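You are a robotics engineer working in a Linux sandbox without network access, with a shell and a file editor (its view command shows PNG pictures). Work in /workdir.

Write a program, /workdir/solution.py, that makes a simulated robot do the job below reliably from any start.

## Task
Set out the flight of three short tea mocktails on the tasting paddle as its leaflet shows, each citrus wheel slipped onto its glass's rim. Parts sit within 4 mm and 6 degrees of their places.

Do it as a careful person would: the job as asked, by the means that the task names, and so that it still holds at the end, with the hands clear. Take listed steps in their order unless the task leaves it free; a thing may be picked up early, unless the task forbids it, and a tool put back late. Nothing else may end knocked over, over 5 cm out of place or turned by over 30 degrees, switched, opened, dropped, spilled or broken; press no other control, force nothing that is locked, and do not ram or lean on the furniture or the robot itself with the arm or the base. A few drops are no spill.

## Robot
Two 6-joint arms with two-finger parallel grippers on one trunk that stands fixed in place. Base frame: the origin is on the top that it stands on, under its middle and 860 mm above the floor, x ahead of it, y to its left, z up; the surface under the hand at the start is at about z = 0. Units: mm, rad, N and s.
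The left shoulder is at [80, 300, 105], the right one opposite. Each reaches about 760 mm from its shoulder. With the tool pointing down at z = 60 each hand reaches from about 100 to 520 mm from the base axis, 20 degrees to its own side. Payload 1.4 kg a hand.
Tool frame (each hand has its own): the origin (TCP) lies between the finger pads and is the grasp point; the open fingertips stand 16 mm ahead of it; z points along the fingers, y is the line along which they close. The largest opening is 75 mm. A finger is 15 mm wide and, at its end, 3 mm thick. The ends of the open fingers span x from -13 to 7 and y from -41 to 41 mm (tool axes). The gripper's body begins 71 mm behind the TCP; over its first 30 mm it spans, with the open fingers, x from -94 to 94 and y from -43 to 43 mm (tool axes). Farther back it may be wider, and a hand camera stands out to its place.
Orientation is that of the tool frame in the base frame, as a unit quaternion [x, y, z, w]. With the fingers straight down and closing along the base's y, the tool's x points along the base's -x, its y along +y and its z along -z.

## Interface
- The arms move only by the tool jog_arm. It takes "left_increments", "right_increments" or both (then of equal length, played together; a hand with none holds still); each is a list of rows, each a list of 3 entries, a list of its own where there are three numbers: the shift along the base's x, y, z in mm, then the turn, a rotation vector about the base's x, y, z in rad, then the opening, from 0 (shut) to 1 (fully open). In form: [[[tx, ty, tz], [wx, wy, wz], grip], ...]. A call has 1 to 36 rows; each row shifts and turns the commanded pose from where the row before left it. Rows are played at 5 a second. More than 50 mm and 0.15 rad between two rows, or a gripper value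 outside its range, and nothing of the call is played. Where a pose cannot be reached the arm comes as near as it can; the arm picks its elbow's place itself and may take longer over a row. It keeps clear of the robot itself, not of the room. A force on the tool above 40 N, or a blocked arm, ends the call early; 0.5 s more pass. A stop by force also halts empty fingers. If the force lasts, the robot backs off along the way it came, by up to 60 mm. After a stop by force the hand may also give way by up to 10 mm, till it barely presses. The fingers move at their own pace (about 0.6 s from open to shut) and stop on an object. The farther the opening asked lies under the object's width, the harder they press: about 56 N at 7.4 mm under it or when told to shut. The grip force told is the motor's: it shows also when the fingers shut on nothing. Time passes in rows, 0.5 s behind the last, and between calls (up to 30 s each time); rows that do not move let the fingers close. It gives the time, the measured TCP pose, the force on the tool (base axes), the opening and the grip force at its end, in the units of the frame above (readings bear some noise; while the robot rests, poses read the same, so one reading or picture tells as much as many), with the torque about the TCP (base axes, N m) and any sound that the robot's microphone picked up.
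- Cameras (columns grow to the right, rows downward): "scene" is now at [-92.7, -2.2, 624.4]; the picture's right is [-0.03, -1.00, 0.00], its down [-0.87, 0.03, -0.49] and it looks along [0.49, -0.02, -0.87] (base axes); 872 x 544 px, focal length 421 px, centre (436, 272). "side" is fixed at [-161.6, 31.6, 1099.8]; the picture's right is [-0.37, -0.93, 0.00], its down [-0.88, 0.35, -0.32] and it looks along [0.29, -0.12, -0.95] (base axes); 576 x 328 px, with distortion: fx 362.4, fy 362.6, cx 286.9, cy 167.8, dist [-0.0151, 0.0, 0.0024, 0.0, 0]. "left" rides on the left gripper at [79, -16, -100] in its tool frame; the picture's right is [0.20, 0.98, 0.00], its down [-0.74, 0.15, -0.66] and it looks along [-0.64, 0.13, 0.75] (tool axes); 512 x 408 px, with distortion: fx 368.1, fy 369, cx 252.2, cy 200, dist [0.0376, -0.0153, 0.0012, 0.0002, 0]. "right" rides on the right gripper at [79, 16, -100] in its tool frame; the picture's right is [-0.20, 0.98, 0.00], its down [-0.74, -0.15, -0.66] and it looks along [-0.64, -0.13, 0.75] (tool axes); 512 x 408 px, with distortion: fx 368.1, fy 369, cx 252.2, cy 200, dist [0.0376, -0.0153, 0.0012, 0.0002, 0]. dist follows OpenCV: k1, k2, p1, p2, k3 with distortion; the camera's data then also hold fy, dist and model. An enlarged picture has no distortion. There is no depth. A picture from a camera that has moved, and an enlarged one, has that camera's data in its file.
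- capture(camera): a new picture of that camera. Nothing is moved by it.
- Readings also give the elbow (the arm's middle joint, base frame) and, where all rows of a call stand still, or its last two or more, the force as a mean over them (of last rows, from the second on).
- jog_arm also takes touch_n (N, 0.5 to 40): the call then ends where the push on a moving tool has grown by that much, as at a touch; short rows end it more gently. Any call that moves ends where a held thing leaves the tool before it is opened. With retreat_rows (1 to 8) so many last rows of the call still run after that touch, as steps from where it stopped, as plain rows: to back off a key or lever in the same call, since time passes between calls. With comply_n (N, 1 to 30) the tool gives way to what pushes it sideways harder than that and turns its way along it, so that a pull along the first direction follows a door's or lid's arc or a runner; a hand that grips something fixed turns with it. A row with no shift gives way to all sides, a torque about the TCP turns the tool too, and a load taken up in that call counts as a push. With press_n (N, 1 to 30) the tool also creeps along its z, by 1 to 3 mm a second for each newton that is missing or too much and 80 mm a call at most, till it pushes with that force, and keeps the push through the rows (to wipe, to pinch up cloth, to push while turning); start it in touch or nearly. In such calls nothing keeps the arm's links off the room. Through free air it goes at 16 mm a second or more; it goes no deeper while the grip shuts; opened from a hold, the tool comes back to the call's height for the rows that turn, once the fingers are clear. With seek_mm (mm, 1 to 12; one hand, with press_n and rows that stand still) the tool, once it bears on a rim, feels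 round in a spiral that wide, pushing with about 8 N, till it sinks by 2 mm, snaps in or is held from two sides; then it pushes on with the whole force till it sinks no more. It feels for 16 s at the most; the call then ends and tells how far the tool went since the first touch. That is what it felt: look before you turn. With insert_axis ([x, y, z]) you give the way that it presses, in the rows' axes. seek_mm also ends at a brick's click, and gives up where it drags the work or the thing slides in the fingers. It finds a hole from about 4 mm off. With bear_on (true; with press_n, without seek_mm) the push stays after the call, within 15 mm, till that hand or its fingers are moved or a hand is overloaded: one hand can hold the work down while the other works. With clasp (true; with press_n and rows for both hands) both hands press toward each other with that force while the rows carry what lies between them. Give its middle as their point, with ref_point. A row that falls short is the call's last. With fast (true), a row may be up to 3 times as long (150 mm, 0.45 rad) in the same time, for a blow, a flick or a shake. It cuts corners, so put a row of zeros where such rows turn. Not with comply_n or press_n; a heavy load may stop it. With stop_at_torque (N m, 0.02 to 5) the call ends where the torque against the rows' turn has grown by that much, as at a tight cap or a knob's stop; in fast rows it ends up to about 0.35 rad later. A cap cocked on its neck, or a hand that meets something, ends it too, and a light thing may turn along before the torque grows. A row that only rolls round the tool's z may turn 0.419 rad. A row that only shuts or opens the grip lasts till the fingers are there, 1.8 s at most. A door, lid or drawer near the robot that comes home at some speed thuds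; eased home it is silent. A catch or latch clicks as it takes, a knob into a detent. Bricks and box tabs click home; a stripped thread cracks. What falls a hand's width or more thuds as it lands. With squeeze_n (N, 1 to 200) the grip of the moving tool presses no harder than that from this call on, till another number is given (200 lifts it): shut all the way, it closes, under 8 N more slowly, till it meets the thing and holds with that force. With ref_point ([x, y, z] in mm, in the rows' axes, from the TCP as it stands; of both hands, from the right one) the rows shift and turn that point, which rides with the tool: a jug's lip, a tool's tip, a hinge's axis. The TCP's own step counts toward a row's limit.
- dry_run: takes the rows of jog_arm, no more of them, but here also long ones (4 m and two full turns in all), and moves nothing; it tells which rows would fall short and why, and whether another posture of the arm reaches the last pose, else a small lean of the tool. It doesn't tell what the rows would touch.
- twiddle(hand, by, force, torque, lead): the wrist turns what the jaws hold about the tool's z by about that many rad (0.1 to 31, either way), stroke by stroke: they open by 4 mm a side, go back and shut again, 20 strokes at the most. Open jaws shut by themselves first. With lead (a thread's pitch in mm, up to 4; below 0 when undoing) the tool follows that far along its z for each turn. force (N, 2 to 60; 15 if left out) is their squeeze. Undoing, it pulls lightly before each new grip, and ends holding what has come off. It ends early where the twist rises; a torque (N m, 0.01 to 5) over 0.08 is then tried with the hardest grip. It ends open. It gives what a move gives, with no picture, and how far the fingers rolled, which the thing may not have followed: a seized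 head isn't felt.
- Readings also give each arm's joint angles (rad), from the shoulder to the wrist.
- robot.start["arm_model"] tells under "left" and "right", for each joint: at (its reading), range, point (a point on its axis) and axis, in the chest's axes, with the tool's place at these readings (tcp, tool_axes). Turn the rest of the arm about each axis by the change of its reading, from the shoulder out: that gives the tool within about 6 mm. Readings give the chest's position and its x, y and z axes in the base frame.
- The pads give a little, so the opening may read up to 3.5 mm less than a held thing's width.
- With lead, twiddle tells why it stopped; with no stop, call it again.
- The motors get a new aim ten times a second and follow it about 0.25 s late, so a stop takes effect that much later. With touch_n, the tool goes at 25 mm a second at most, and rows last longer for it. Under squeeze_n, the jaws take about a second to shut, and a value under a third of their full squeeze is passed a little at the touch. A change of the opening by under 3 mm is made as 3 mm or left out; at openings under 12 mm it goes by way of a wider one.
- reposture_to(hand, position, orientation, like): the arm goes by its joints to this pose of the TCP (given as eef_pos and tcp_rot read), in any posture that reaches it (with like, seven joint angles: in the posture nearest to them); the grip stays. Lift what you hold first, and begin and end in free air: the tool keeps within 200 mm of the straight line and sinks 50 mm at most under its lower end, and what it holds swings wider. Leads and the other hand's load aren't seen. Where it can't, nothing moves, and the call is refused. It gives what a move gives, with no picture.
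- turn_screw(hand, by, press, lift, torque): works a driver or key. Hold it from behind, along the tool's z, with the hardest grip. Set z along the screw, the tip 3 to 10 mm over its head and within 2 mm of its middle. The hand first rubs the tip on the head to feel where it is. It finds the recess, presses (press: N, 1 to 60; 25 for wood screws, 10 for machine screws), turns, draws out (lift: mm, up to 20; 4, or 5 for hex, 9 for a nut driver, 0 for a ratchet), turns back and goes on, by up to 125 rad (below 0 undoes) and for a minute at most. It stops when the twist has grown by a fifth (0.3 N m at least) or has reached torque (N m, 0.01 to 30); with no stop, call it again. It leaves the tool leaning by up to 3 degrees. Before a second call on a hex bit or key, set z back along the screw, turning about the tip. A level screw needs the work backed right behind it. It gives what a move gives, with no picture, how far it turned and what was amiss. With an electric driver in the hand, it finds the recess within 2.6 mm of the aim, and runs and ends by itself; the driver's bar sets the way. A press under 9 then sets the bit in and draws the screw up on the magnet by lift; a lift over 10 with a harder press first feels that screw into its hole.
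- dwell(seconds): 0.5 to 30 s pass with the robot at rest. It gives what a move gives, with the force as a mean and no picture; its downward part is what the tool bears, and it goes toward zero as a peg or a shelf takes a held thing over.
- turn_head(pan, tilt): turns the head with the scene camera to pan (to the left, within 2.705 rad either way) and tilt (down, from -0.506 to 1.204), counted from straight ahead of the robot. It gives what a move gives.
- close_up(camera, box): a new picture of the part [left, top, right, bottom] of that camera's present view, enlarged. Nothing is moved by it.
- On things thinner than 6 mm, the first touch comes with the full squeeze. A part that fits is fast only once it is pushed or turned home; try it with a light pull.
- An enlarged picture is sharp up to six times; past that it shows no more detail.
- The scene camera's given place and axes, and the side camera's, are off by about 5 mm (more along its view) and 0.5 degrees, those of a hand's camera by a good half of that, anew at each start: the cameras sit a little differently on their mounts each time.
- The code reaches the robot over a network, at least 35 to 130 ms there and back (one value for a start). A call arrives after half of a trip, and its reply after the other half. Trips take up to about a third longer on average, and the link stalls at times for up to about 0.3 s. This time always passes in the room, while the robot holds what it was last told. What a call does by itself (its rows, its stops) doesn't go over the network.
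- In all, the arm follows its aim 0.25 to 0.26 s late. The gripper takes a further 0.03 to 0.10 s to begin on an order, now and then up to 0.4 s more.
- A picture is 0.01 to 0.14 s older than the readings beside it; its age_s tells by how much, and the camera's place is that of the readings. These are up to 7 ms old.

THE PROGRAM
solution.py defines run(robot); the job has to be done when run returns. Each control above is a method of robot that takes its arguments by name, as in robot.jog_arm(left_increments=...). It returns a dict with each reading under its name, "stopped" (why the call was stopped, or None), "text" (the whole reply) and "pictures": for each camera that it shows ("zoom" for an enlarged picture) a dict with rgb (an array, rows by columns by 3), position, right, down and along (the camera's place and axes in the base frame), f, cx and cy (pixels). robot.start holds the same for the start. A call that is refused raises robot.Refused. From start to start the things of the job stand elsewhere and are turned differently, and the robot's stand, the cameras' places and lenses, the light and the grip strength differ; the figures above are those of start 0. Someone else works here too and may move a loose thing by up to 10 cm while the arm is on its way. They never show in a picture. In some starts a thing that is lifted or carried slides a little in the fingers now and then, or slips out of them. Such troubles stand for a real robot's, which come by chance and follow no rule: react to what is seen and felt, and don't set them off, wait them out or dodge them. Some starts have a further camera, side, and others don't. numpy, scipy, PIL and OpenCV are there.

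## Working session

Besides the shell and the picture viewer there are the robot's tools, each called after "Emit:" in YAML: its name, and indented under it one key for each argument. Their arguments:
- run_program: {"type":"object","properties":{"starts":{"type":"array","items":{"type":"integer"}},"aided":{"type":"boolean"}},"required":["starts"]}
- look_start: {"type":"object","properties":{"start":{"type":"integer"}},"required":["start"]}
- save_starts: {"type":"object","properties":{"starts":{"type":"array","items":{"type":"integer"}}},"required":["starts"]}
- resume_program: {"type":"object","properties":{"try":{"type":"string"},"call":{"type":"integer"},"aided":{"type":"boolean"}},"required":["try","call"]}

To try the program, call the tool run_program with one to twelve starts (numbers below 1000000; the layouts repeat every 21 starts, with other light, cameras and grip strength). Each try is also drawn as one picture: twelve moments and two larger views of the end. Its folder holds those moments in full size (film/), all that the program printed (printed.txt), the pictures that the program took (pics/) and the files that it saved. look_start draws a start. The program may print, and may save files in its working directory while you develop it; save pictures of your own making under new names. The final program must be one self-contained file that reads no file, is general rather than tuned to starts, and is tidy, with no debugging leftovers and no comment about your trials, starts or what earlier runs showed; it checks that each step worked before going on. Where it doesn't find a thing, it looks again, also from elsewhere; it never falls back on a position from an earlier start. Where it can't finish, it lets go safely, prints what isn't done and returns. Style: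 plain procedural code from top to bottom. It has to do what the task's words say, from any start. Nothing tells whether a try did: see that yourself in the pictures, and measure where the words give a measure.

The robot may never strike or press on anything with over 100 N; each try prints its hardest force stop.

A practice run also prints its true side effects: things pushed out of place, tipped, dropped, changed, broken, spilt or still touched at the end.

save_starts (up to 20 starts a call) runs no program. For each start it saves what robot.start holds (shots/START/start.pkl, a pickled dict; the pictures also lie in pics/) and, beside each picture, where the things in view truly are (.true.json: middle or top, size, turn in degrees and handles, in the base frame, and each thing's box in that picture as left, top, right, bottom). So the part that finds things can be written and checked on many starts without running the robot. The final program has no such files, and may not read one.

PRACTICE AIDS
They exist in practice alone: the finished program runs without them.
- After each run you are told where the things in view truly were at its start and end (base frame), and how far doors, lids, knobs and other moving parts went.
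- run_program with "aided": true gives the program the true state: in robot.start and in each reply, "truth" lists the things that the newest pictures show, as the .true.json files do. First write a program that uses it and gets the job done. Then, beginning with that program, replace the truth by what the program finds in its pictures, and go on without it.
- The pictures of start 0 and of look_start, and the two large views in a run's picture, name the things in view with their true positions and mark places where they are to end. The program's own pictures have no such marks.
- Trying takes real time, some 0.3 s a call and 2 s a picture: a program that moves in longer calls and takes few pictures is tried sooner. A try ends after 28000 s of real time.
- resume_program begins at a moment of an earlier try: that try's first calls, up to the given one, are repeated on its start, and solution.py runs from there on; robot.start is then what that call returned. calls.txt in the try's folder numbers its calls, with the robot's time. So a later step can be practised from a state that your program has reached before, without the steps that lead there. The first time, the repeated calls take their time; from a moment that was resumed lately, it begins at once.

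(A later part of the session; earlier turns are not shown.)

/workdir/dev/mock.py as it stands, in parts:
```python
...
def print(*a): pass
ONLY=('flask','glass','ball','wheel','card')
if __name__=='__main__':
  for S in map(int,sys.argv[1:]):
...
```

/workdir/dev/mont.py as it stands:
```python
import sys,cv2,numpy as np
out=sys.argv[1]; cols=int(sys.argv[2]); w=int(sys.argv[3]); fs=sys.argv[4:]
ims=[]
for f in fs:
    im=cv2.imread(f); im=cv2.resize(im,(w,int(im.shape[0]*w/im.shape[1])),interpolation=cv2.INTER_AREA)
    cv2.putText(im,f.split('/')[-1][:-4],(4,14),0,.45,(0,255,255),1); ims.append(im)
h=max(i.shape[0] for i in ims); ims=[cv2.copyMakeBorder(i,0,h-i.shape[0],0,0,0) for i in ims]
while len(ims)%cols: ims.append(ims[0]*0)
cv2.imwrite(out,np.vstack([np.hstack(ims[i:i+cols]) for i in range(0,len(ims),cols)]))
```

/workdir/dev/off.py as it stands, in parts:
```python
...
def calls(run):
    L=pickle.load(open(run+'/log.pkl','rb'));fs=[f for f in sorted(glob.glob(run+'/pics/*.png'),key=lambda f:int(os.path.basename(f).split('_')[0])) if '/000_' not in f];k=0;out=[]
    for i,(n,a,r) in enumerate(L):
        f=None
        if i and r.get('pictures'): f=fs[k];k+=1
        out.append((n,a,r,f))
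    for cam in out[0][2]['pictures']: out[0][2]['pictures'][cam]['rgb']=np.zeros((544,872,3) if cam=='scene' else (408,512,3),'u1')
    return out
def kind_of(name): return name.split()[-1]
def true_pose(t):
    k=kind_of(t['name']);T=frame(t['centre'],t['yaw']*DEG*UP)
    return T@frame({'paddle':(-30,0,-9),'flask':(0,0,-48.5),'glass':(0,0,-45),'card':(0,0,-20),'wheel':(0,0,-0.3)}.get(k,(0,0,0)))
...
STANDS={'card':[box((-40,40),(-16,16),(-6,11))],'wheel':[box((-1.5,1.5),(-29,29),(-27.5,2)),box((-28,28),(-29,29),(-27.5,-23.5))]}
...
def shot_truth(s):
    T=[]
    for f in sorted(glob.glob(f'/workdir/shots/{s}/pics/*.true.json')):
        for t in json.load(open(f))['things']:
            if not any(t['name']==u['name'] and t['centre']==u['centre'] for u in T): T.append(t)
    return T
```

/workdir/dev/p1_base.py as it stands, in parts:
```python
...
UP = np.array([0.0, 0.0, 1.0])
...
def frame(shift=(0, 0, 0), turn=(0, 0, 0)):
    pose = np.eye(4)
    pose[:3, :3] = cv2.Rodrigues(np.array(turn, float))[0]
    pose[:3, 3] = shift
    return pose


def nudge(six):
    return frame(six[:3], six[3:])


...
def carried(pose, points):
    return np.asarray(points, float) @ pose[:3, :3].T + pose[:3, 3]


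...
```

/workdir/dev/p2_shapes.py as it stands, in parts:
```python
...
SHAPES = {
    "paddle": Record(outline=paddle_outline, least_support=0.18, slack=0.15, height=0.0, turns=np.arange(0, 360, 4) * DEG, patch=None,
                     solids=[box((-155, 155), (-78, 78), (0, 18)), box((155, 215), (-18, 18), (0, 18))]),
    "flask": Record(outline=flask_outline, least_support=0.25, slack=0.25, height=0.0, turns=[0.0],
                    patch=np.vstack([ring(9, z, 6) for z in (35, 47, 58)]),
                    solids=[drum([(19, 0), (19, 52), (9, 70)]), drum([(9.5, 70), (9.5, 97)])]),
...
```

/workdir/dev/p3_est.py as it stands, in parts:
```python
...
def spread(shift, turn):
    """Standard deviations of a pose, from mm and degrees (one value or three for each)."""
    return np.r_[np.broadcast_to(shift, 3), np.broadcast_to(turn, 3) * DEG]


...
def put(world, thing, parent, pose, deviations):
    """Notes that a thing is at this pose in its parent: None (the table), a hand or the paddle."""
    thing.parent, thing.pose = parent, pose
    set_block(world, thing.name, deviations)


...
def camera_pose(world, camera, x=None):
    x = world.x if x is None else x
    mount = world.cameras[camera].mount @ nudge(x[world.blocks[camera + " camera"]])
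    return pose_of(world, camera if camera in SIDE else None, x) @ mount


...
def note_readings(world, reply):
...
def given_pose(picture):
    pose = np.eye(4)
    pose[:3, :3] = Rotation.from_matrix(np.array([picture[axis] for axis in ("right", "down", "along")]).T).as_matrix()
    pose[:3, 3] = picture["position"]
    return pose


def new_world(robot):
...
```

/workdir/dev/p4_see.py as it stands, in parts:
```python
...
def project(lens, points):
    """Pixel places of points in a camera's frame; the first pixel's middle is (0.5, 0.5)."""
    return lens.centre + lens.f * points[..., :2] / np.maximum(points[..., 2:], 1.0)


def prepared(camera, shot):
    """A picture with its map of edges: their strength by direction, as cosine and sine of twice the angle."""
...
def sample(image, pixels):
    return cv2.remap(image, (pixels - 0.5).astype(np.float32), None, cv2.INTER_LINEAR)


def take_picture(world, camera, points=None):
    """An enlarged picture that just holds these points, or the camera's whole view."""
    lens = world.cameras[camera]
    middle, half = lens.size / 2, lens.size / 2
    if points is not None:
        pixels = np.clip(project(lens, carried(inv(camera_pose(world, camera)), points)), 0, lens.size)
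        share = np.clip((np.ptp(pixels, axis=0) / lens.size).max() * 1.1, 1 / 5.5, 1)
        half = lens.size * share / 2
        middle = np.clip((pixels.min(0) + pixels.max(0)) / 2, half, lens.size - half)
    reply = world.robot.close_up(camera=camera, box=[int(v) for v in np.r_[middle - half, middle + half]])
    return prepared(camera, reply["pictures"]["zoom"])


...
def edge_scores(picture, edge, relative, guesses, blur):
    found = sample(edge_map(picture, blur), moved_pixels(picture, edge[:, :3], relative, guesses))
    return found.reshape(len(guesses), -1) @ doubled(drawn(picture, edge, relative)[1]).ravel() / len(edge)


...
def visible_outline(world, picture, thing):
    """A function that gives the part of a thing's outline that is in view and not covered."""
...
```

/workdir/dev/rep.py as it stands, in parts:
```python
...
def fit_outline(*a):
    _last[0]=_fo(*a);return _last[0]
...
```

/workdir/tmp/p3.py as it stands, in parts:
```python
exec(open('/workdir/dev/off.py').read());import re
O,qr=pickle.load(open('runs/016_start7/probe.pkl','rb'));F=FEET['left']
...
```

Emit:
run_program:
  starts: [0,1,2,3,4,5,6,7,8,9,10,11]
  aided: true

```text
start 0: the program ran to its end; ended at 19 s after 13 calls; force stops 0; side effects: none; picture: runs/019_start0/film.png
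truly, at the start (base frame, mm): tasting paddle middle [332.0, -9.0, 9.0], turned -92.0 degrees; small tulip glass middle [400.0, 229.0, 45.0], turned -12.0 degrees; ice ball middle [319.0, 243.0, 15.0], turned 102.0 degrees; orange wheel middle [335.0, -280.0, 27.0], turned -88.0 degrees; red mocktail flask middle [66.0, -104.0, 49.0], turned 22.0 degrees; red name card middle [460.0, 15.0, 26.0], turned -90.0 degrees; small tulip glass middle [317.0, 351.0, 45.0], turned -83.0 degrees; ice ball middle [382.0, 454.0, 15.0], turned -25.0 degrees; lemon wheel middle [219.0, -285.0, 27.0], turned -88.0 degrees; yellow mocktail flask middle [268.0, -449.0, 49.0], turned 3.0 degrees; yellow name card middle [459.0, -61.0, 26.0], turned -90.0 degrees; small tulip glass middle [398.0, 318.0, 45.0], turned -80.0 degrees; ice ball middle [107.0, 103.0, 15.0], turned 100.0 degrees; lime wheel middle [277.0, -283.0, 27.0], turned -88.0 degrees; green mocktail flask middle [446.0, -297.0, 49.0], turned 177.0 degrees; green name card middle [460.0, 91.0, 26.0], turned -90.0 degrees
truly, at the end (base frame, mm): tasting paddle middle [332.0, -9.0, 9.0], turned -92.0 degrees; small tulip glass middle [400.0, 229.0, 45.0], turned -12.0 degrees; ice ball middle [319.0, 243.0, 15.0], turned 102.0 degrees; orange wheel middle [335.0, -280.0, 27.0], turned -88.0 degrees; red mocktail flask middle [66.0, -104.0, 49.0], turned 22.0 degrees; red name card middle [460.0, 15.0, 26.0], turned -90.0 degrees; small tulip glass middle [317.0, 351.0, 45.0], turned -83.0 degrees; ice ball middle [382.0, 454.0, 15.0], turned -25.0 degrees; lemon wheel middle [219.0, -285.0, 27.0], turned -88.0 degrees; yellow mocktail flask middle [268.0, -449.0, 49.0], turned 3.0 degrees; yellow name card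 middle [459.0, -61.0, 26.0], turned -90.0 degrees; small tulip glass middle [398.0, 318.0, 45.0], turned -80.0 degrees; ice ball middle [107.0, 103.0, 15.0], turned 100.0 degrees; lime wheel middle [277.0, -283.0, 27.0], turned -88.0 degrees; green mocktail flask middle [446.0, -297.0, 49.0], turned 177.0 degrees; green name card middle [460.0, 91.0, 26.0], turned -90.0 degrees

start 1: the program ran to its end; ended at 18 s after 13 calls; force stops 0; side effects: none; picture: runs/019_start1/film.png
truly, at the start (base frame, mm): tasting paddle middle [336.0, -129.0, 9.0], turned -90.0 degrees; small tulip glass middle [404.0, 177.0, 45.0], turned -92.0 degrees; ice ball middle [346.0, 250.0, 15.0], turned 98.0 degrees; orange wheel middle [352.0, -373.0, 27.0], turned -64.0 degrees; red mocktail flask middle [160.0, -533.0, 49.0], turned -164.0 degrees; red name card middle [462.0, -79.0, 26.0], turned -89.0 degrees; small tulip glass middle [435.0, 304.0, 45.0], turned -161.0 degrees; ice ball middle [456.0, 80.0, 15.0], turned -115.0 degrees; lemon wheel middle [247.0, -423.0, 27.0], turned -64.0 degrees; yellow mocktail flask middle [139.0, -449.0, 49.0], turned -2.0 degrees; yellow name card middle [463.0, -155.0, 26.0], turned -89.0 degrees; small tulip glass middle [72.0, 83.0, 45.0], turned -179.0 degrees; ice ball middle [136.0, -112.0, 15.0], turned 19.0 degrees; lime wheel middle [299.0, -398.0, 27.0], turned -64.0 degrees; green mocktail flask middle [459.0, -491.0, 49.0], turned -157.0 degrees; green name card middle [461.0, -3.0, 26.0], turned -89.0 degrees
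truly, at the end (base frame, mm): tasting paddle middle [336.0, -129.0, 9.0], turned -90.0 degrees; small tulip glass middle [404.0, 177.0, 45.0], turned -92.0 degrees; ice ball middle [346.0, 250.0, 15.0], turned 98.0 degrees; orange wheel middle [352.0, -373.0, 27.0], turned -64.0 degrees; red mocktail flask middle [160.0, -533.0, 49.0], turned -164.0 degrees; red name card middle [462.0, -79.0, 26.0], turned -89.0 degrees; small tulip glass middle [435.0, 304.0, 45.0], turned -161.0 degrees; ice ball middle [456.0, 80.0, 15.0], turned -115.0 degrees; lemon wheel middle [247.0, -423.0, 27.0], turned -64.0 degrees; yellow mocktail flask middle [139.0, -449.0, 49.0], turned -2.0 degrees; yellow name card middle [463.0, -155.0, 26.0], turned -89.0 degrees; small tulip glass middle [72.0, 83.0, 45.0], turned -179.0 degrees; ice ball middle [136.0, -112.0, 15.0], turned 19.0 degrees; lime wheel middle [299.0, -398.0, 27.0], turned -64.0 degrees; green mocktail flask middle [459.0, -491.0, 49.0], turned -157.0 degrees; green name card middle [461.0, -3.0, 26.0], turned -89.0 degrees

start 2: the program ran to its end; ended at 18 s after 13 calls; force stops 0; side effects: none; picture: runs/019_start2/film.png
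truly, at the start (base frame, mm): tasting paddle middle [306.0, -19.0, 9.0], turned -88.0 degrees; small tulip glass middle [378.0, 226.0, 45.0], turned 47.0 degrees; ice ball middle [455.0, 188.0, 15.0], turned 172.0 degrees; orange wheel middle [403.0, -278.0, 27.0], turned -100.0 degrees; red mocktail flask middle [146.0, -229.0, 49.0], turned 105.0 degrees; red name card middle [443.0, -37.0, 26.0], turned -95.0 degrees; small tulip glass middle [304.0, 420.0, 45.0], turned -10.0 degrees; ice ball middle [141.0, 31.0, 15.0], turned 142.0 degrees; lemon wheel middle [289.0, -257.0, 27.0], turned -100.0 degrees; yellow mocktail flask middle [309.0, -420.0, 49.0], turned 121.0 degrees; yellow name card middle [437.0, -112.0, 26.0], turned -95.0 degrees; small tulip glass middle [441.0, 319.0, 45.0], turned 15.0 degrees; ice ball middle [144.0, 89.0, 15.0], turned -17.0 degrees; lime wheel middle [346.0, -267.0, 27.0], turned -100.0 degrees; green mocktail flask middle [157.0, -335.0, 49.0], turned 96.0 degrees; green name card middle [450.0, 39.0, 26.0], turned -95.0 degrees
truly, at the end (base frame, mm): tasting paddle middle [306.0, -19.0, 9.0], turned -88.0 degrees; small tulip glass middle [378.0, 226.0, 45.0], turned 47.0 degrees; ice ball middle [455.0, 188.0, 15.0], turned 172.0 degrees; orange wheel middle [403.0, -278.0, 27.0], turned -100.0 degrees; red mocktail flask middle [146.0, -229.0, 49.0], turned 105.0 degrees; red name card middle [443.0, -37.0, 26.0], turned -95.0 degrees; small tulip glass middle [304.0, 420.0, 45.0], turned -10.0 degrees; ice ball middle [141.0, 31.0, 15.0], turned 142.0 degrees; lemon wheel middle [289.0, -257.0, 27.0], turned -100.0 degrees; yellow mocktail flask middle [309.0, -420.0, 49.0], turned 121.0 degrees; yellow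 name card middle [437.0, -112.0, 26.0], turned -95.0 degrees; small tulip glass middle [441.0, 319.0, 45.0], turned 15.0 degrees; ice ball middle [144.0, 89.0, 15.0], turned -17.0 degrees; lime wheel middle [346.0, -267.0, 27.0], turned -100.0 degrees; green mocktail flask middle [157.0, -335.0, 49.0], turned 96.0 degrees; green name card middle [450.0, 39.0, 26.0], turned -95.0 degrees

start 3: the program ran to its end; ended at 18 s after 13 calls; force stops 0; side effects: none; picture: runs/019_start3/film.png
truly, at the start (base frame, mm): tasting paddle middle [319.0, -110.0, 9.0], turned -86.0 degrees; small tulip glass middle [106.0, 100.0, 45.0], turned 123.0 degrees; ice ball middle [392.0, 130.0, 15.0], turned -74.0 degrees; orange wheel middle [351.0, -373.0, 27.0], turned -91.0 degrees; red mocktail flask middle [231.0, -486.0, 49.0], turned -30.0 degrees; red name card middle [446.0, -101.0, 26.0], turned -90.0 degrees; small tulip glass middle [309.0, 144.0, 45.0], turned -130.0 degrees; ice ball middle [301.0, 235.0, 15.0], turned 65.0 degrees; lemon wheel middle [235.0, -370.0, 27.0], turned -91.0 degrees; yellow mocktail flask middle [431.0, -468.0, 49.0], turned 88.0 degrees; yellow name card middle [447.0, -177.0, 26.0], turned -90.0 degrees; small tulip glass middle [431.0, 346.0, 45.0], turned 151.0 degrees; ice ball middle [116.0, -110.0, 15.0], turned 21.0 degrees; lime wheel middle [293.0, -371.0, 27.0], turned -91.0 degrees; green mocktail flask middle [326.0, -469.0, 49.0], turned -122.0 degrees; green name card middle [446.0, -25.0, 26.0], turned -90.0 degrees
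truly, at the end (base frame, mm): tasting paddle middle [319.0, -110.0, 9.0], turned -86.0 degrees; small tulip glass middle [106.0, 100.0, 45.0], turned 123.0 degrees; ice ball middle [392.0, 130.0, 15.0], turned -74.0 degrees; orange wheel middle [351.0, -373.0, 27.0], turned -91.0 degrees; red mocktail flask middle [231.0, -486.0, 49.0], turned -30.0 degrees; red name card middle [446.0, -101.0, 26.0], turned -90.0 degrees; small tulip glass middle [309.0, 144.0, 45.0], turned -130.0 degrees; ice ball middle [301.0, 235.0, 15.0], turned 65.0 degrees; lemon wheel middle [235.0, -370.0, 27.0], turned -91.0 degrees; yellow mocktail flask middle [431.0, -468.0, 49.0], turned 88.0 degrees; yellow name card middle [447.0, -177.0, 26.0], turned -90.0 degrees; small tulip glass middle [431.0, 346.0, 45.0], turned 151.0 degrees; ice ball middle [116.0, -110.0, 15.0], turned 21.0 degrees; lime wheel middle [293.0, -371.0, 27.0], turned -91.0 degrees; green mocktail flask middle [326.0, -469.0, 49.0], turned -122.0 degrees; green name card middle [446.0, -25.0, 26.0], turned -90.0 degrees

start 4: the program ran to its end; ended at 18 s after 13 calls; force stops 0; side effects: none; picture: runs/019_start4/film.png
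truly, at the start (base frame, mm): tasting paddle middle [325.0, 94.0, 9.0], turned -94.0 degrees; small tulip glass middle [340.0, 538.0, 45.0], turned 80.0 degrees; ice ball middle [147.0, 429.0, 15.0], turned 83.0 degrees; orange wheel middle [376.0, -222.0, 27.0], turned -112.0 degrees; red mocktail flask middle [161.0, -88.0, 49.0], turned -161.0 degrees; red name card middle [452.0, 151.0, 26.0], turned -91.0 degrees; small tulip glass middle [446.0, 472.0, 45.0], turned 67.0 degrees; ice ball middle [144.0, 133.0, 15.0], turned -141.0 degrees; lemon wheel middle [269.0, -178.0, 27.0], turned -112.0 degrees; yellow mocktail flask middle [222.0, -306.0, 49.0], turned 146.0 degrees; yellow name card middle [451.0, 75.0, 26.0], turned -91.0 degrees; small tulip glass middle [466.0, 358.0, 45.0], turned 27.0 degrees; ice ball middle [390.0, 342.0, 15.0], turned -116.0 degrees; lime wheel middle [323.0, -200.0, 27.0], turned -112.0 degrees; green mocktail flask middle [319.0, -310.0, 49.0], turned -142.0 degrees; green name card middle [454.0, 227.0, 26.0], turned -91.0 degrees
truly, at the end (base frame, mm): tasting paddle middle [325.0, 94.0, 9.0], turned -94.0 degrees; small tulip glass middle [340.0, 538.0, 45.0], turned 80.0 degrees; ice ball middle [147.0, 429.0, 15.0], turned 83.0 degrees; orange wheel middle [376.0, -222.0, 27.0], turned -112.0 degrees; red mocktail flask middle [161.0, -88.0, 49.0], turned -161.0 degrees; red name card middle [452.0, 151.0, 26.0], turned -91.0 degrees; small tulip glass middle [446.0, 472.0, 45.0], turned 67.0 degrees; ice ball middle [144.0, 133.0, 15.0], turned -141.0 degrees; lemon wheel middle [269.0, -178.0, 27.0], turned -112.0 degrees; yellow mocktail flask middle [222.0, -306.0, 49.0], turned 146.0 degrees; yellow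 name card middle [451.0, 75.0, 26.0], turned -91.0 degrees; small tulip glass middle [466.0, 358.0, 45.0], turned 27.0 degrees; ice ball middle [390.0, 342.0, 15.0], turned -116.0 degrees; lime wheel middle [323.0, -200.0, 27.0], turned -112.0 degrees; green mocktail flask middle [319.0, -310.0, 49.0], turned -142.0 degrees; green name card middle [454.0, 227.0, 26.0], turned -91.0 degrees

start 5: the program ran to its end; ended at 19 s after 13 calls; force stops 0; side effects: none; picture: runs/019_start5/film.png
truly, at the start (base frame, mm): tasting paddle middle [263.0, 37.0, 9.0], turned -93.0 degrees; small tulip glass middle [385.0, 305.0, 45.0], turned -116.0 degrees; ice ball middle [293.0, 260.0, 15.0], turned 26.0 degrees; orange wheel middle [400.0, -206.0, 27.0], turned -90.0 degrees; red mocktail flask middle [162.0, -309.0, 49.0], turned 51.0 degrees; red name card middle [438.0, 31.0, 26.0], turned -77.0 degrees; small tulip glass middle [362.0, 459.0, 45.0], turned 32.0 degrees; ice ball middle [125.0, 221.0, 15.0], turned 64.0 degrees; lemon wheel middle [284.0, -206.0, 27.0], turned -90.0 degrees; yellow mocktail flask middle [347.0, -375.0, 49.0], turned 12.0 degrees; yellow name card middle [456.0, -43.0, 26.0], turned -77.0 degrees; small tulip glass middle [84.0, 89.0, 45.0], turned -77.0 degrees; ice ball middle [164.0, 394.0, 15.0], turned 19.0 degrees; lime wheel middle [342.0, -206.0, 27.0], turned -90.0 degrees; green mocktail flask middle [255.0, -303.0, 49.0], turned 157.0 degrees; green name card middle [421.0, 105.0, 26.0], turned -77.0 degrees
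truly, at the end (base frame, mm): tasting paddle middle [263.0, 37.0, 9.0], turned -93.0 degrees; small tulip glass middle [385.0, 305.0, 45.0], turned -116.0 degrees; ice ball middle [293.0, 260.0, 15.0], turned 26.0 degrees; orange wheel middle [400.0, -206.0, 27.0], turned -90.0 degrees; red mocktail flask middle [162.0, -309.0, 49.0], turned 51.0 degrees; red name card middle [438.0, 31.0, 26.0], turned -77.0 degrees; small tulip glass middle [362.0, 459.0, 45.0], turned 32.0 degrees; ice ball middle [125.0, 221.0, 15.0], turned 64.0 degrees; lemon wheel middle [284.0, -206.0, 27.0], turned -90.0 degrees; yellow mocktail flask middle [347.0, -375.0, 49.0], turned 12.0 degrees; yellow name card middle [456.0, -43.0, 26.0], turned -77.0 degrees; small tulip glass middle [84.0, 89.0, 45.0], turned -77.0 degrees; ice ball middle [164.0, 394.0, 15.0], turned 19.0 degrees; lime wheel middle [342.0, -206.0, 27.0], turned -90.0 degrees; green mocktail flask middle [255.0, -303.0, 49.0], turned 157.0 degrees; green name card middle [421.0, 105.0, 26.0], turned -77.0 degrees

start 6: the program ran to its end; ended at 19 s after 13 calls; force stops 0; side effects: none; picture: runs/019_start6/film.png
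truly, at the start (base frame, mm): tasting paddle middle [327.0, -15.0, 9.0], turned -95.0 degrees; small tulip glass middle [119.0, -8.0, 45.0], turned 122.0 degrees; ice ball middle [38.0, 162.0, 15.0], turned -33.0 degrees; orange wheel middle [360.0, -272.0, 27.0], turned -89.0 degrees; red mocktail flask middle [146.0, -196.0, 49.0], turned 129.0 degrees; red name card middle [469.0, -44.0, 26.0], turned -90.0 degrees; small tulip glass middle [347.0, 422.0, 45.0], turned 129.0 degrees; ice ball middle [352.0, 317.0, 15.0], turned 79.0 degrees; lemon wheel middle [244.0, -274.0, 27.0], turned -89.0 degrees; yellow mocktail flask middle [385.0, -351.0, 49.0], turned 146.0 degrees; yellow name card middle [468.0, -120.0, 26.0], turned -90.0 degrees; small tulip glass middle [392.0, 241.0, 45.0], turned -91.0 degrees; ice ball middle [92.0, 415.0, 15.0], turned 84.0 degrees; lime wheel middle [302.0, -273.0, 27.0], turned -89.0 degrees; green mocktail flask middle [288.0, -357.0, 49.0], turned -31.0 degrees; green name card middle [469.0, 32.0, 26.0], turned -90.0 degrees
truly, at the end (base frame, mm): tasting paddle middle [327.0, -15.0, 9.0], turned -95.0 degrees; small tulip glass middle [119.0, -8.0, 45.0], turned 122.0 degrees; ice ball middle [38.0, 162.0, 15.0], turned -33.0 degrees; orange wheel middle [360.0, -272.0, 27.0], turned -89.0 degrees; red mocktail flask middle [146.0, -196.0, 49.0], turned 129.0 degrees; red name card middle [469.0, -44.0, 26.0], turned -90.0 degrees; small tulip glass middle [347.0, 422.0, 45.0], turned 129.0 degrees; ice ball middle [352.0, 317.0, 15.0], turned 79.0 degrees; lemon wheel middle [244.0, -274.0, 27.0], turned -89.0 degrees; yellow mocktail flask middle [385.0, -351.0, 49.0], turned 146.0 degrees; yellow name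 card middle [468.0, -120.0, 26.0], turned -90.0 degrees; small tulip glass middle [392.0, 241.0, 45.0], turned -91.0 degrees; ice ball middle [92.0, 415.0, 15.0], turned 84.0 degrees; lime wheel middle [302.0, -273.0, 27.0], turned -89.0 degrees; green mocktail flask middle [288.0, -357.0, 49.0], turned -31.0 degrees; green name card middle [469.0, 32.0, 26.0], turned -90.0 degrees

start 7: the program ran to its end; ended at 18 s after 13 calls; force stops 0; side effects: none; picture: runs/019_start7/film.png
truly, at the start (base frame, mm): tasting paddle middle [304.0, 45.0, 9.0], turned -94.0 degrees; small tulip glass middle [343.0, 436.0, 45.0], turned -83.0 degrees; ice ball middle [167.0, 19.0, 15.0], turned 43.0 degrees; orange wheel middle [405.0, -224.0, 27.0], turned -95.0 degrees; red mocktail flask middle [138.0, -249.0, 49.0], turned 16.0 degrees; red name card middle [452.0, 104.0, 26.0], turned -93.0 degrees; small tulip glass middle [425.0, 321.0, 45.0], turned -96.0 degrees; ice ball middle [193.0, 499.0, 15.0], turned -131.0 degrees; lemon wheel middle [290.0, -213.0, 27.0], turned -95.0 degrees; yellow mocktail flask middle [417.0, -316.0, 49.0], turned 60.0 degrees; yellow name card middle [448.0, 28.0, 26.0], turned -93.0 degrees; small tulip glass middle [457.0, 419.0, 45.0], turned 82.0 degrees; ice ball middle [107.0, 150.0, 15.0], turned 135.0 degrees; lime wheel middle [347.0, -218.0, 27.0], turned -95.0 degrees; green mocktail flask middle [456.0, -125.0, 49.0], turned 154.0 degrees; green name card middle [456.0, 180.0, 26.0], turned -93.0 degrees
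truly, at the end (base frame, mm): tasting paddle middle [304.0, 45.0, 9.0], turned -94.0 degrees; small tulip glass middle [343.0, 436.0, 45.0], turned -83.0 degrees; ice ball middle [167.0, 19.0, 15.0], turned 43.0 degrees; orange wheel middle [405.0, -224.0, 27.0], turned -95.0 degrees; red mocktail flask middle [138.0, -249.0, 49.0], turned 16.0 degrees; red name card middle [452.0, 104.0, 26.0], turned -93.0 degrees; small tulip glass middle [425.0, 321.0, 45.0], turned -96.0 degrees; ice ball middle [193.0, 499.0, 15.0], turned -131.0 degrees; lemon wheel middle [290.0, -213.0, 27.0], turned -95.0 degrees; yellow mocktail flask middle [417.0, -316.0, 49.0], turned 60.0 degrees; yellow name card middle [448.0, 28.0, 26.0], turned -93.0 degrees; small tulip glass middle [457.0, 419.0, 45.0], turned 82.0 degrees; ice ball middle [107.0, 150.0, 15.0], turned 135.0 degrees; lime wheel middle [347.0, -218.0, 27.0], turned -95.0 degrees; green mocktail flask middle [456.0, -125.0, 49.0], turned 154.0 degrees; green name card middle [456.0, 180.0, 26.0], turned -93.0 degrees

start 8: the program ran to its end; ended at 18 s after 13 calls; force stops 0; side effects: none; picture: runs/019_start8/film.png
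truly, at the start (base frame, mm): tasting paddle middle [331.0, -111.0, 9.0], turned -91.0 degrees; small tulip glass middle [447.0, 134.0, 45.0], turned -141.0 degrees; ice ball middle [86.0, -13.0, 15.0], turned 3.0 degrees; orange wheel middle [389.0, -399.0, 27.0], turned -83.0 degrees; red mocktail flask middle [164.0, -189.0, 49.0], turned 81.0 degrees; red name card middle [456.0, -163.0, 26.0], turned -91.0 degrees; small tulip glass middle [331.0, 316.0, 45.0], turned 88.0 degrees; ice ball middle [343.0, 249.0, 15.0], turned 146.0 degrees; lemon wheel middle [274.0, -414.0, 27.0], turned -83.0 degrees; yellow mocktail flask middle [201.0, -494.0, 49.0], turned -119.0 degrees; yellow name card middle [454.0, -239.0, 26.0], turned -91.0 degrees; small tulip glass middle [413.0, 262.0, 45.0], turned 170.0 degrees; ice ball middle [208.0, -70.0, 15.0], turned -111.0 degrees; lime wheel middle [331.0, -407.0, 27.0], turned -83.0 degrees; green mocktail flask middle [355.0, -528.0, 49.0], turned -2.0 degrees; green name card middle [458.0, -87.0, 26.0], turned -91.0 degrees
truly, at the end (base frame, mm): tasting paddle middle [331.0, -111.0, 9.0], turned -91.0 degrees; small tulip glass middle [447.0, 134.0, 45.0], turned -141.0 degrees; ice ball middle [86.0, -13.0, 15.0], turned 3.0 degrees; orange wheel middle [389.0, -399.0, 27.0], turned -83.0 degrees; red mocktail flask middle [164.0, -189.0, 49.0], turned 81.0 degrees; red name card middle [456.0, -163.0, 26.0], turned -91.0 degrees; small tulip glass middle [331.0, 316.0, 45.0], turned 88.0 degrees; ice ball middle [343.0, 249.0, 15.0], turned 146.0 degrees; lemon wheel middle [274.0, -414.0, 27.0], turned -83.0 degrees; yellow mocktail flask middle [201.0, -494.0, 49.0], turned -119.0 degrees; yellow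 name card middle [454.0, -239.0, 26.0], turned -91.0 degrees; small tulip glass middle [413.0, 262.0, 45.0], turned 170.0 degrees; ice ball middle [208.0, -70.0, 15.0], turned -111.0 degrees; lime wheel middle [331.0, -407.0, 27.0], turned -83.0 degrees; green mocktail flask middle [355.0, -528.0, 49.0], turned -2.0 degrees; green name card middle [458.0, -87.0, 26.0], turned -91.0 degrees

start 9: the program ran to its end; ended at 18 s after 13 calls; force stops 0; side effects: none; picture: runs/019_start9/film.png
truly, at the start (base frame, mm): tasting paddle middle [272.0, -112.0, 9.0], turned -97.0 degrees; small tulip glass middle [303.0, 145.0, 45.0], turned -171.0 degrees; ice ball middle [377.0, 147.0, 15.0], turned 147.0 degrees; orange wheel middle [383.0, -352.0, 27.0], turned -87.0 degrees; red mocktail flask middle [168.0, -499.0, 49.0], turned -95.0 degrees; red name card middle [431.0, -23.0, 26.0], turned -88.0 degrees; small tulip glass middle [296.0, 299.0, 45.0], turned 90.0 degrees; ice ball middle [136.0, -100.0, 15.0], turned -14.0 degrees; lemon wheel middle [267.0, -358.0, 27.0], turned -87.0 degrees; yellow mocktail flask middle [444.0, -484.0, 49.0], turned 144.0 degrees; yellow name card middle [434.0, -99.0, 26.0], turned -88.0 degrees; small tulip glass middle [398.0, 259.0, 45.0], turned 130.0 degrees; ice ball middle [132.0, 187.0, 15.0], turned -129.0 degrees; lime wheel middle [325.0, -355.0, 27.0], turned -87.0 degrees; green mocktail flask middle [301.0, -441.0, 49.0], turned -9.0 degrees; green name card middle [429.0, 53.0, 26.0], turned -88.0 degrees
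truly, at the end (base frame, mm): tasting paddle middle [272.0, -112.0, 9.0], turned -97.0 degrees; small tulip glass middle [303.0, 145.0, 45.0], turned -171.0 degrees; ice ball middle [377.0, 147.0, 15.0], turned 147.0 degrees; orange wheel middle [383.0, -352.0, 27.0], turned -87.0 degrees; red mocktail flask middle [168.0, -499.0, 49.0], turned -95.0 degrees; red name card middle [431.0, -23.0, 26.0], turned -88.0 degrees; small tulip glass middle [296.0, 299.0, 45.0], turned 90.0 degrees; ice ball middle [136.0, -100.0, 15.0], turned -14.0 degrees; lemon wheel middle [267.0, -358.0, 27.0], turned -87.0 degrees; yellow mocktail flask middle [444.0, -484.0, 49.0], turned 144.0 degrees; yellow name card middle [434.0, -99.0, 26.0], turned -88.0 degrees; small tulip glass middle [398.0, 259.0, 45.0], turned 130.0 degrees; ice ball middle [132.0, 187.0, 15.0], turned -129.0 degrees; lime wheel middle [325.0, -355.0, 27.0], turned -87.0 degrees; green mocktail flask middle [301.0, -441.0, 49.0], turned -9.0 degrees; green name card middle [429.0, 53.0, 26.0], turned -88.0 degrees

start 10: the program ran to its end; ended at 18 s after 13 calls; force stops 0; side effects: none; picture: runs/019_start10/film.png
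truly, at the start (base frame, mm): tasting paddle middle [305.0, -110.0, 9.0], turned -90.0 degrees; small tulip glass middle [133.0, 145.0, 45.0], turned 39.0 degrees; ice ball middle [151.0, -17.0, 15.0], turned 13.0 degrees; orange wheel middle [412.0, -360.0, 27.0], turned -87.0 degrees; red mocktail flask middle [241.0, -464.0, 49.0], turned 105.0 degrees; red name card middle [424.0, -110.0, 26.0], turned -94.0 degrees; small tulip glass middle [261.0, 350.0, 45.0], turned 163.0 degrees; ice ball middle [464.0, 138.0, 15.0], turned 126.0 degrees; lemon wheel middle [297.0, -366.0, 27.0], turned -87.0 degrees; yellow mocktail flask middle [349.0, -483.0, 49.0], turned 132.0 degrees; yellow name card middle [419.0, -185.0, 26.0], turned -94.0 degrees; small tulip glass middle [315.0, 192.0, 45.0], turned 37.0 degrees; ice ball middle [405.0, 128.0, 15.0], turned 133.0 degrees; lime wheel middle [354.0, -363.0, 27.0], turned -87.0 degrees; green mocktail flask middle [94.0, -137.0, 49.0], turned -16.0 degrees; green name card middle [429.0, -34.0, 26.0], turned -94.0 degrees
truly, at the end (base frame, mm): tasting paddle middle [305.0, -110.0, 9.0], turned -90.0 degrees; small tulip glass middle [133.0, 145.0, 45.0], turned 39.0 degrees; ice ball middle [151.0, -17.0, 15.0], turned 13.0 degrees; orange wheel middle [412.0, -360.0, 27.0], turned -87.0 degrees; red mocktail flask middle [241.0, -464.0, 49.0], turned 105.0 degrees; red name card middle [424.0, -110.0, 26.0], turned -94.0 degrees; small tulip glass middle [261.0, 350.0, 45.0], turned 163.0 degrees; ice ball middle [464.0, 138.0, 15.0], turned 126.0 degrees; lemon wheel middle [297.0, -366.0, 27.0], turned -87.0 degrees; yellow mocktail flask middle [349.0, -483.0, 49.0], turned 132.0 degrees; yellow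 name card middle [419.0, -185.0, 26.0], turned -94.0 degrees; small tulip glass middle [315.0, 192.0, 45.0], turned 37.0 degrees; ice ball middle [405.0, 128.0, 15.0], turned 133.0 degrees; lime wheel middle [354.0, -363.0, 27.0], turned -87.0 degrees; green mocktail flask middle [94.0, -137.0, 49.0], turned -16.0 degrees; green name card middle [429.0, -34.0, 26.0], turned -94.0 degrees

start 11: the program ran to its end; ended at 18 s after 13 calls; force stops 0; side effects: none; picture: runs/019_start11/film.png
truly, at the start (base frame, mm): tasting paddle middle [316.0, 75.0, 9.0], turned -89.0 degrees; small tulip glass middle [354.0, 541.0, 45.0], turned 42.0 degrees; ice ball middle [346.0, 354.0, 15.0], turned 5.0 degrees; orange wheel middle [371.0, -181.0, 27.0], turned -87.0 degrees; red mocktail flask middle [469.0, -93.0, 49.0], turned 35.0 degrees; red name card middle [435.0, 69.0, 26.0], turned -91.0 degrees; small tulip glass middle [178.0, 217.0, 45.0], turned 129.0 degrees; ice ball middle [461.0, 261.0, 15.0], turned 26.0 degrees; lemon wheel middle [255.0, -187.0, 27.0], turned -87.0 degrees; yellow mocktail flask middle [97.0, -20.0, 49.0], turned -177.0 degrees; yellow name card middle [435.0, -7.0, 26.0], turned -91.0 degrees; small tulip glass middle [428.0, 358.0, 45.0], turned -59.0 degrees; ice ball middle [382.0, 466.0, 15.0], turned -103.0 degrees; lime wheel middle [313.0, -184.0, 27.0], turned -87.0 degrees; green mocktail flask middle [389.0, -286.0, 49.0], turned 51.0 degrees; green name card middle [436.0, 145.0, 26.0], turned -91.0 degrees
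truly, at the end (base frame, mm): tasting paddle middle [316.0, 75.0, 9.0], turned -89.0 degrees; small tulip glass middle [354.0, 541.0, 45.0], turned 42.0 degrees; ice ball middle [346.0, 354.0, 15.0], turned 5.0 degrees; orange wheel middle [371.0, -181.0, 27.0], turned -87.0 degrees; red mocktail flask middle [469.0, -93.0, 49.0], turned 35.0 degrees; red name card middle [435.0, 69.0, 26.0], turned -91.0 degrees; small tulip glass middle [178.0, 217.0, 45.0], turned 129.0 degrees; ice ball middle [461.0, 261.0, 15.0], turned 26.0 degrees; lemon wheel middle [255.0, -187.0, 27.0], turned -87.0 degrees; yellow mocktail flask middle [97.0, -20.0, 49.0], turned -177.0 degrees; yellow name card middle [435.0, -7.0, 26.0], turned -91.0 degrees; small tulip glass middle [428.0, 358.0, 45.0], turned -59.0 degrees; ice ball middle [382.0, 466.0, 15.0], turned -103.0 degrees; lime wheel middle [313.0, -184.0, 27.0], turned -87.0 degrees; green mocktail flask middle [389.0, -286.0, 49.0], turned 51.0 degrees; green name card middle [436.0, 145.0, 26.0], turned -91.0 degrees
```

```bash
cd /workdir; ls runs/019_start4/pics | head -30; python3 dev/mont.py tmp/a.png 3 620 $(for s in 0 1 2 3 4 5 6 7 8 9 10 11; do ls runs/019_start$s/pics/*scene.png | tail -1; done)
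```

```text
000_left.json
000_left.png
000_right.json
000_right.png
000_scene.json
000_scene.png
000_side.json
000_side.png
006_scene.json
006_scene.png
007_zoom.json
007_zoom.png
008_zoom.json
008_zoom.png
009_zoom.json
009_zoom.png
010_zoom.json
010_zoom.png
011_zoom.json
011_zoom.png
012_zoom.json
012_zoom.png
013_zoom.json
013_zoom.png
014_zoom.json
014_zoom.png
015_zoom.json
015_zoom.png
```

View /workdir/tmp/a.png

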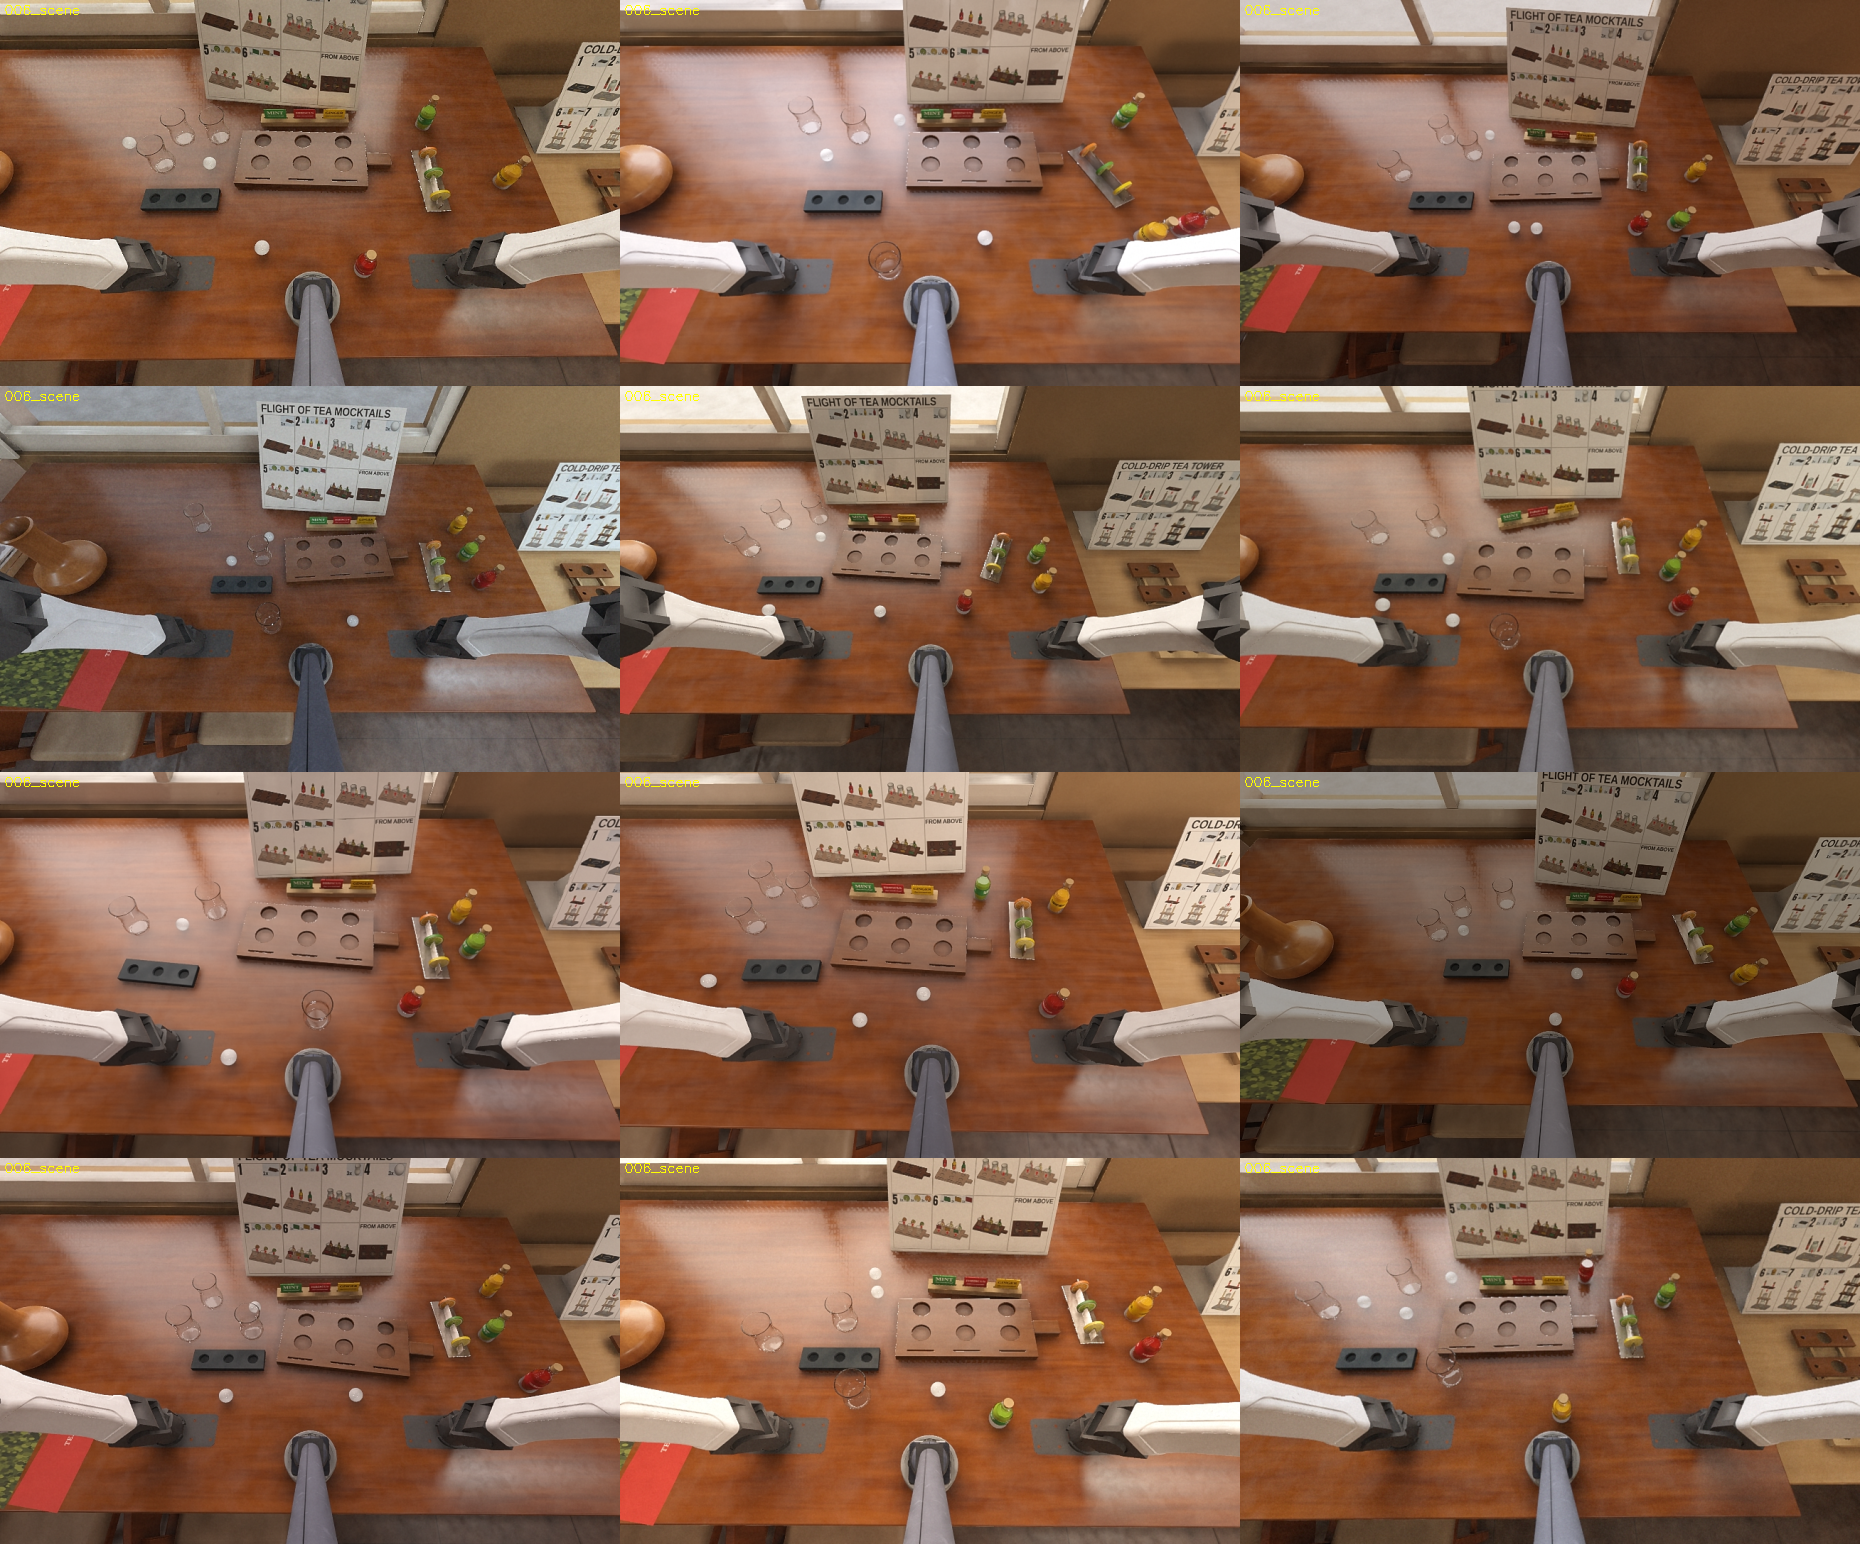

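```bash
cd /workdir; cat > dev/d1.py <<'EOF'
exec(open('/workdir/dev/off.py').read())
def survey_data(s,run='019'):
    run=glob.glob('/workdir/runs/%s_start%d'%(run,s))[0];C=calls(run);w=new_world(Record(start=C[0][2]));pics=[];T=[]
    for n,a,r,f in C[1:]:
        if n=='jog_arm': note_readings(w,r)
        if n=='capture': w.cameras['scene'].mount=given_pose(r['pictures']['scene'])
        if n=='close_up':
            sh=dict(r['pictures']['zoom']);sh['rgb']=cv2.imread(f)[:,:,::-1].copy();pics.append(prepared('scene',sh))
    return w,pics,shot_truth(s)
CELL=60.
def likely_poses(world,picture,shape,step,low=(0,-620),high=(520,620)):
    back=inv(camera_pose(world,picture.camera));found=[]
    grid=np.mgrid[-CELL/2:CELL/2:step,-CELL/2:CELL/2:step,0:1].reshape(3,-1).T+(step/2,step/2,0)
    for x in np.arange(low[0],high[0],CELL)+CELL/2:
        for y in np.arange(low[1],high[1],CELL)+CELL/2:
            at=carried(back,(x,y,shape.height));pixel=project(picture,at)
            if at[2]<50 or (pixel<0).any() or (pixel>picture.size).any(): continue
            for turn in shape.turns:
                pose=frame((x,y,shape.height),turn*UP);relative=back@pose
                edge=shape.outline(inv(relative)[:3,3]);edge=edge[::len(edge)//150+1]
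                guesses=np.c_[grid@pose[:3,:3],0*grid]
                scores=edge_scores(picture,edge,relative,guesses,0.45*step*picture.f/at[2])
                found.append((scores.max(),pose@nudge(guesses[scores.argmax()])))
    best=[]
    for score,pose in sorted(found,key=lambda p:-p[0]):
        if all(norm(pose[:2,3]-o[1][:2,3])>20 for o in best): best.append((score,pose))
        if len(best)==10: break
    return best
def colour_of(world,picture,shape,pose):
    px=project(picture,carried(inv(camera_pose(world,picture.camera))@pose,shape.patch))
    rgb=np.median(sample(picture.rgb,px[None])[0],0)
    return cv2.cvtColor(np.float32([[rgb/255]]),cv2.COLOR_RGB2HSV)[0,0]
if __name__=='__main__':
  out=[]
  for s in map(int,sys.argv[2:]):
    w,pics,T=survey_data(s)
    for kind,shape in SHAPES.items():
        t0=time.time()
        for ip,pic in enumerate(pics):
            if (ip>=3)==(kind in('paddle','tray')) : continue
            for score,pose in likely_poses(w,pic,shape,6. if kind in('paddle','tray') else 3.):
                th=Record(name='new',kind=kind,shape=shape,stand=list(STANDS.get(kind,[])));w.things['new']=th
                put(w,th,None,pose,spread((3,3,.02),(.01,.01,4)))
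                rel=inv(camera_pose(w,'scene'))@pose
                fit=fit_outline(w,pic,visible_outline(w,pic,th),shape.slack,rel,np.diag(spread((3,3,2),(.3,.3,4))**2))
                if fit is None: continue
                P=pose@nudge(fit.change)
                d=[(norm(true_pose(t)[:2,3]-P[:2,3]),t['name']) for t in T if kind_of(t['name'])==kind] or [(999,'')]
                out.append(dict(s=s,kind=kind,pic=ip,score=score,support=fit.support,share=fit.count/len(shape.outline(inv(rel)[:3,3])),pose=P,d=min(d)[0],name=min(d)[1],hsv=colour_of(w,pic,shape,P) if shape.patch is not None else None))
        print(s,kind,'%.1fs'%(time.time()-t0),end='; ',flush=True)
  pickle.dump(out,open(sys.argv[1],'wb'))
EOF
export OMP_NUM_THREADS=1 OPENBLAS_NUM_THREADS=1; (python3 dev/d1.py tmp/c1.pkl 0 1 2 3 4 5 > tmp/l1 2>&1 & python3 dev/d1.py tmp/c2.pkl 6 7 8 9 10 11 >tmp/l2 2>&1; wait); cut -c1-400 tmp/l1; tail -c 300 tmp/l2
```

```text
Still running in the background as job /tmp/bash_jobs.1000/719cfee7e2f0 (pid 4178).
```

```bash
cd /workdir; cat tmp/l1; echo; cat tmp/l2
```

```text
0 paddle 164.0s; 0 flask 4.9s; 0 glass 6.6s; 0 ball 2.4s; 0 wheel 21.5s; 0 card 34.1s; 0 tray 20.2s; 1 paddle 164.8s; 1 flask 5.1s; 1 glass 5.4s; 1 ball 2.0s; 1 wheel 22.0s; 1 card 32.6s; 1 tray 21.7s; 
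6 paddle 167.8s; 6 flask 4.9s; 6 glass 6.0s; 6 ball 2.1s; 6 wheel 20.5s; 6 card 32.0s; 6 tray 20.4s; 7 paddle 161.7s; 7 flask 6.2s; 7 glass 5.3s; 7 ball 2.0s; 7 wheel 22.2s; 7 card 32.8s; 7 tray 21.0s; 
```

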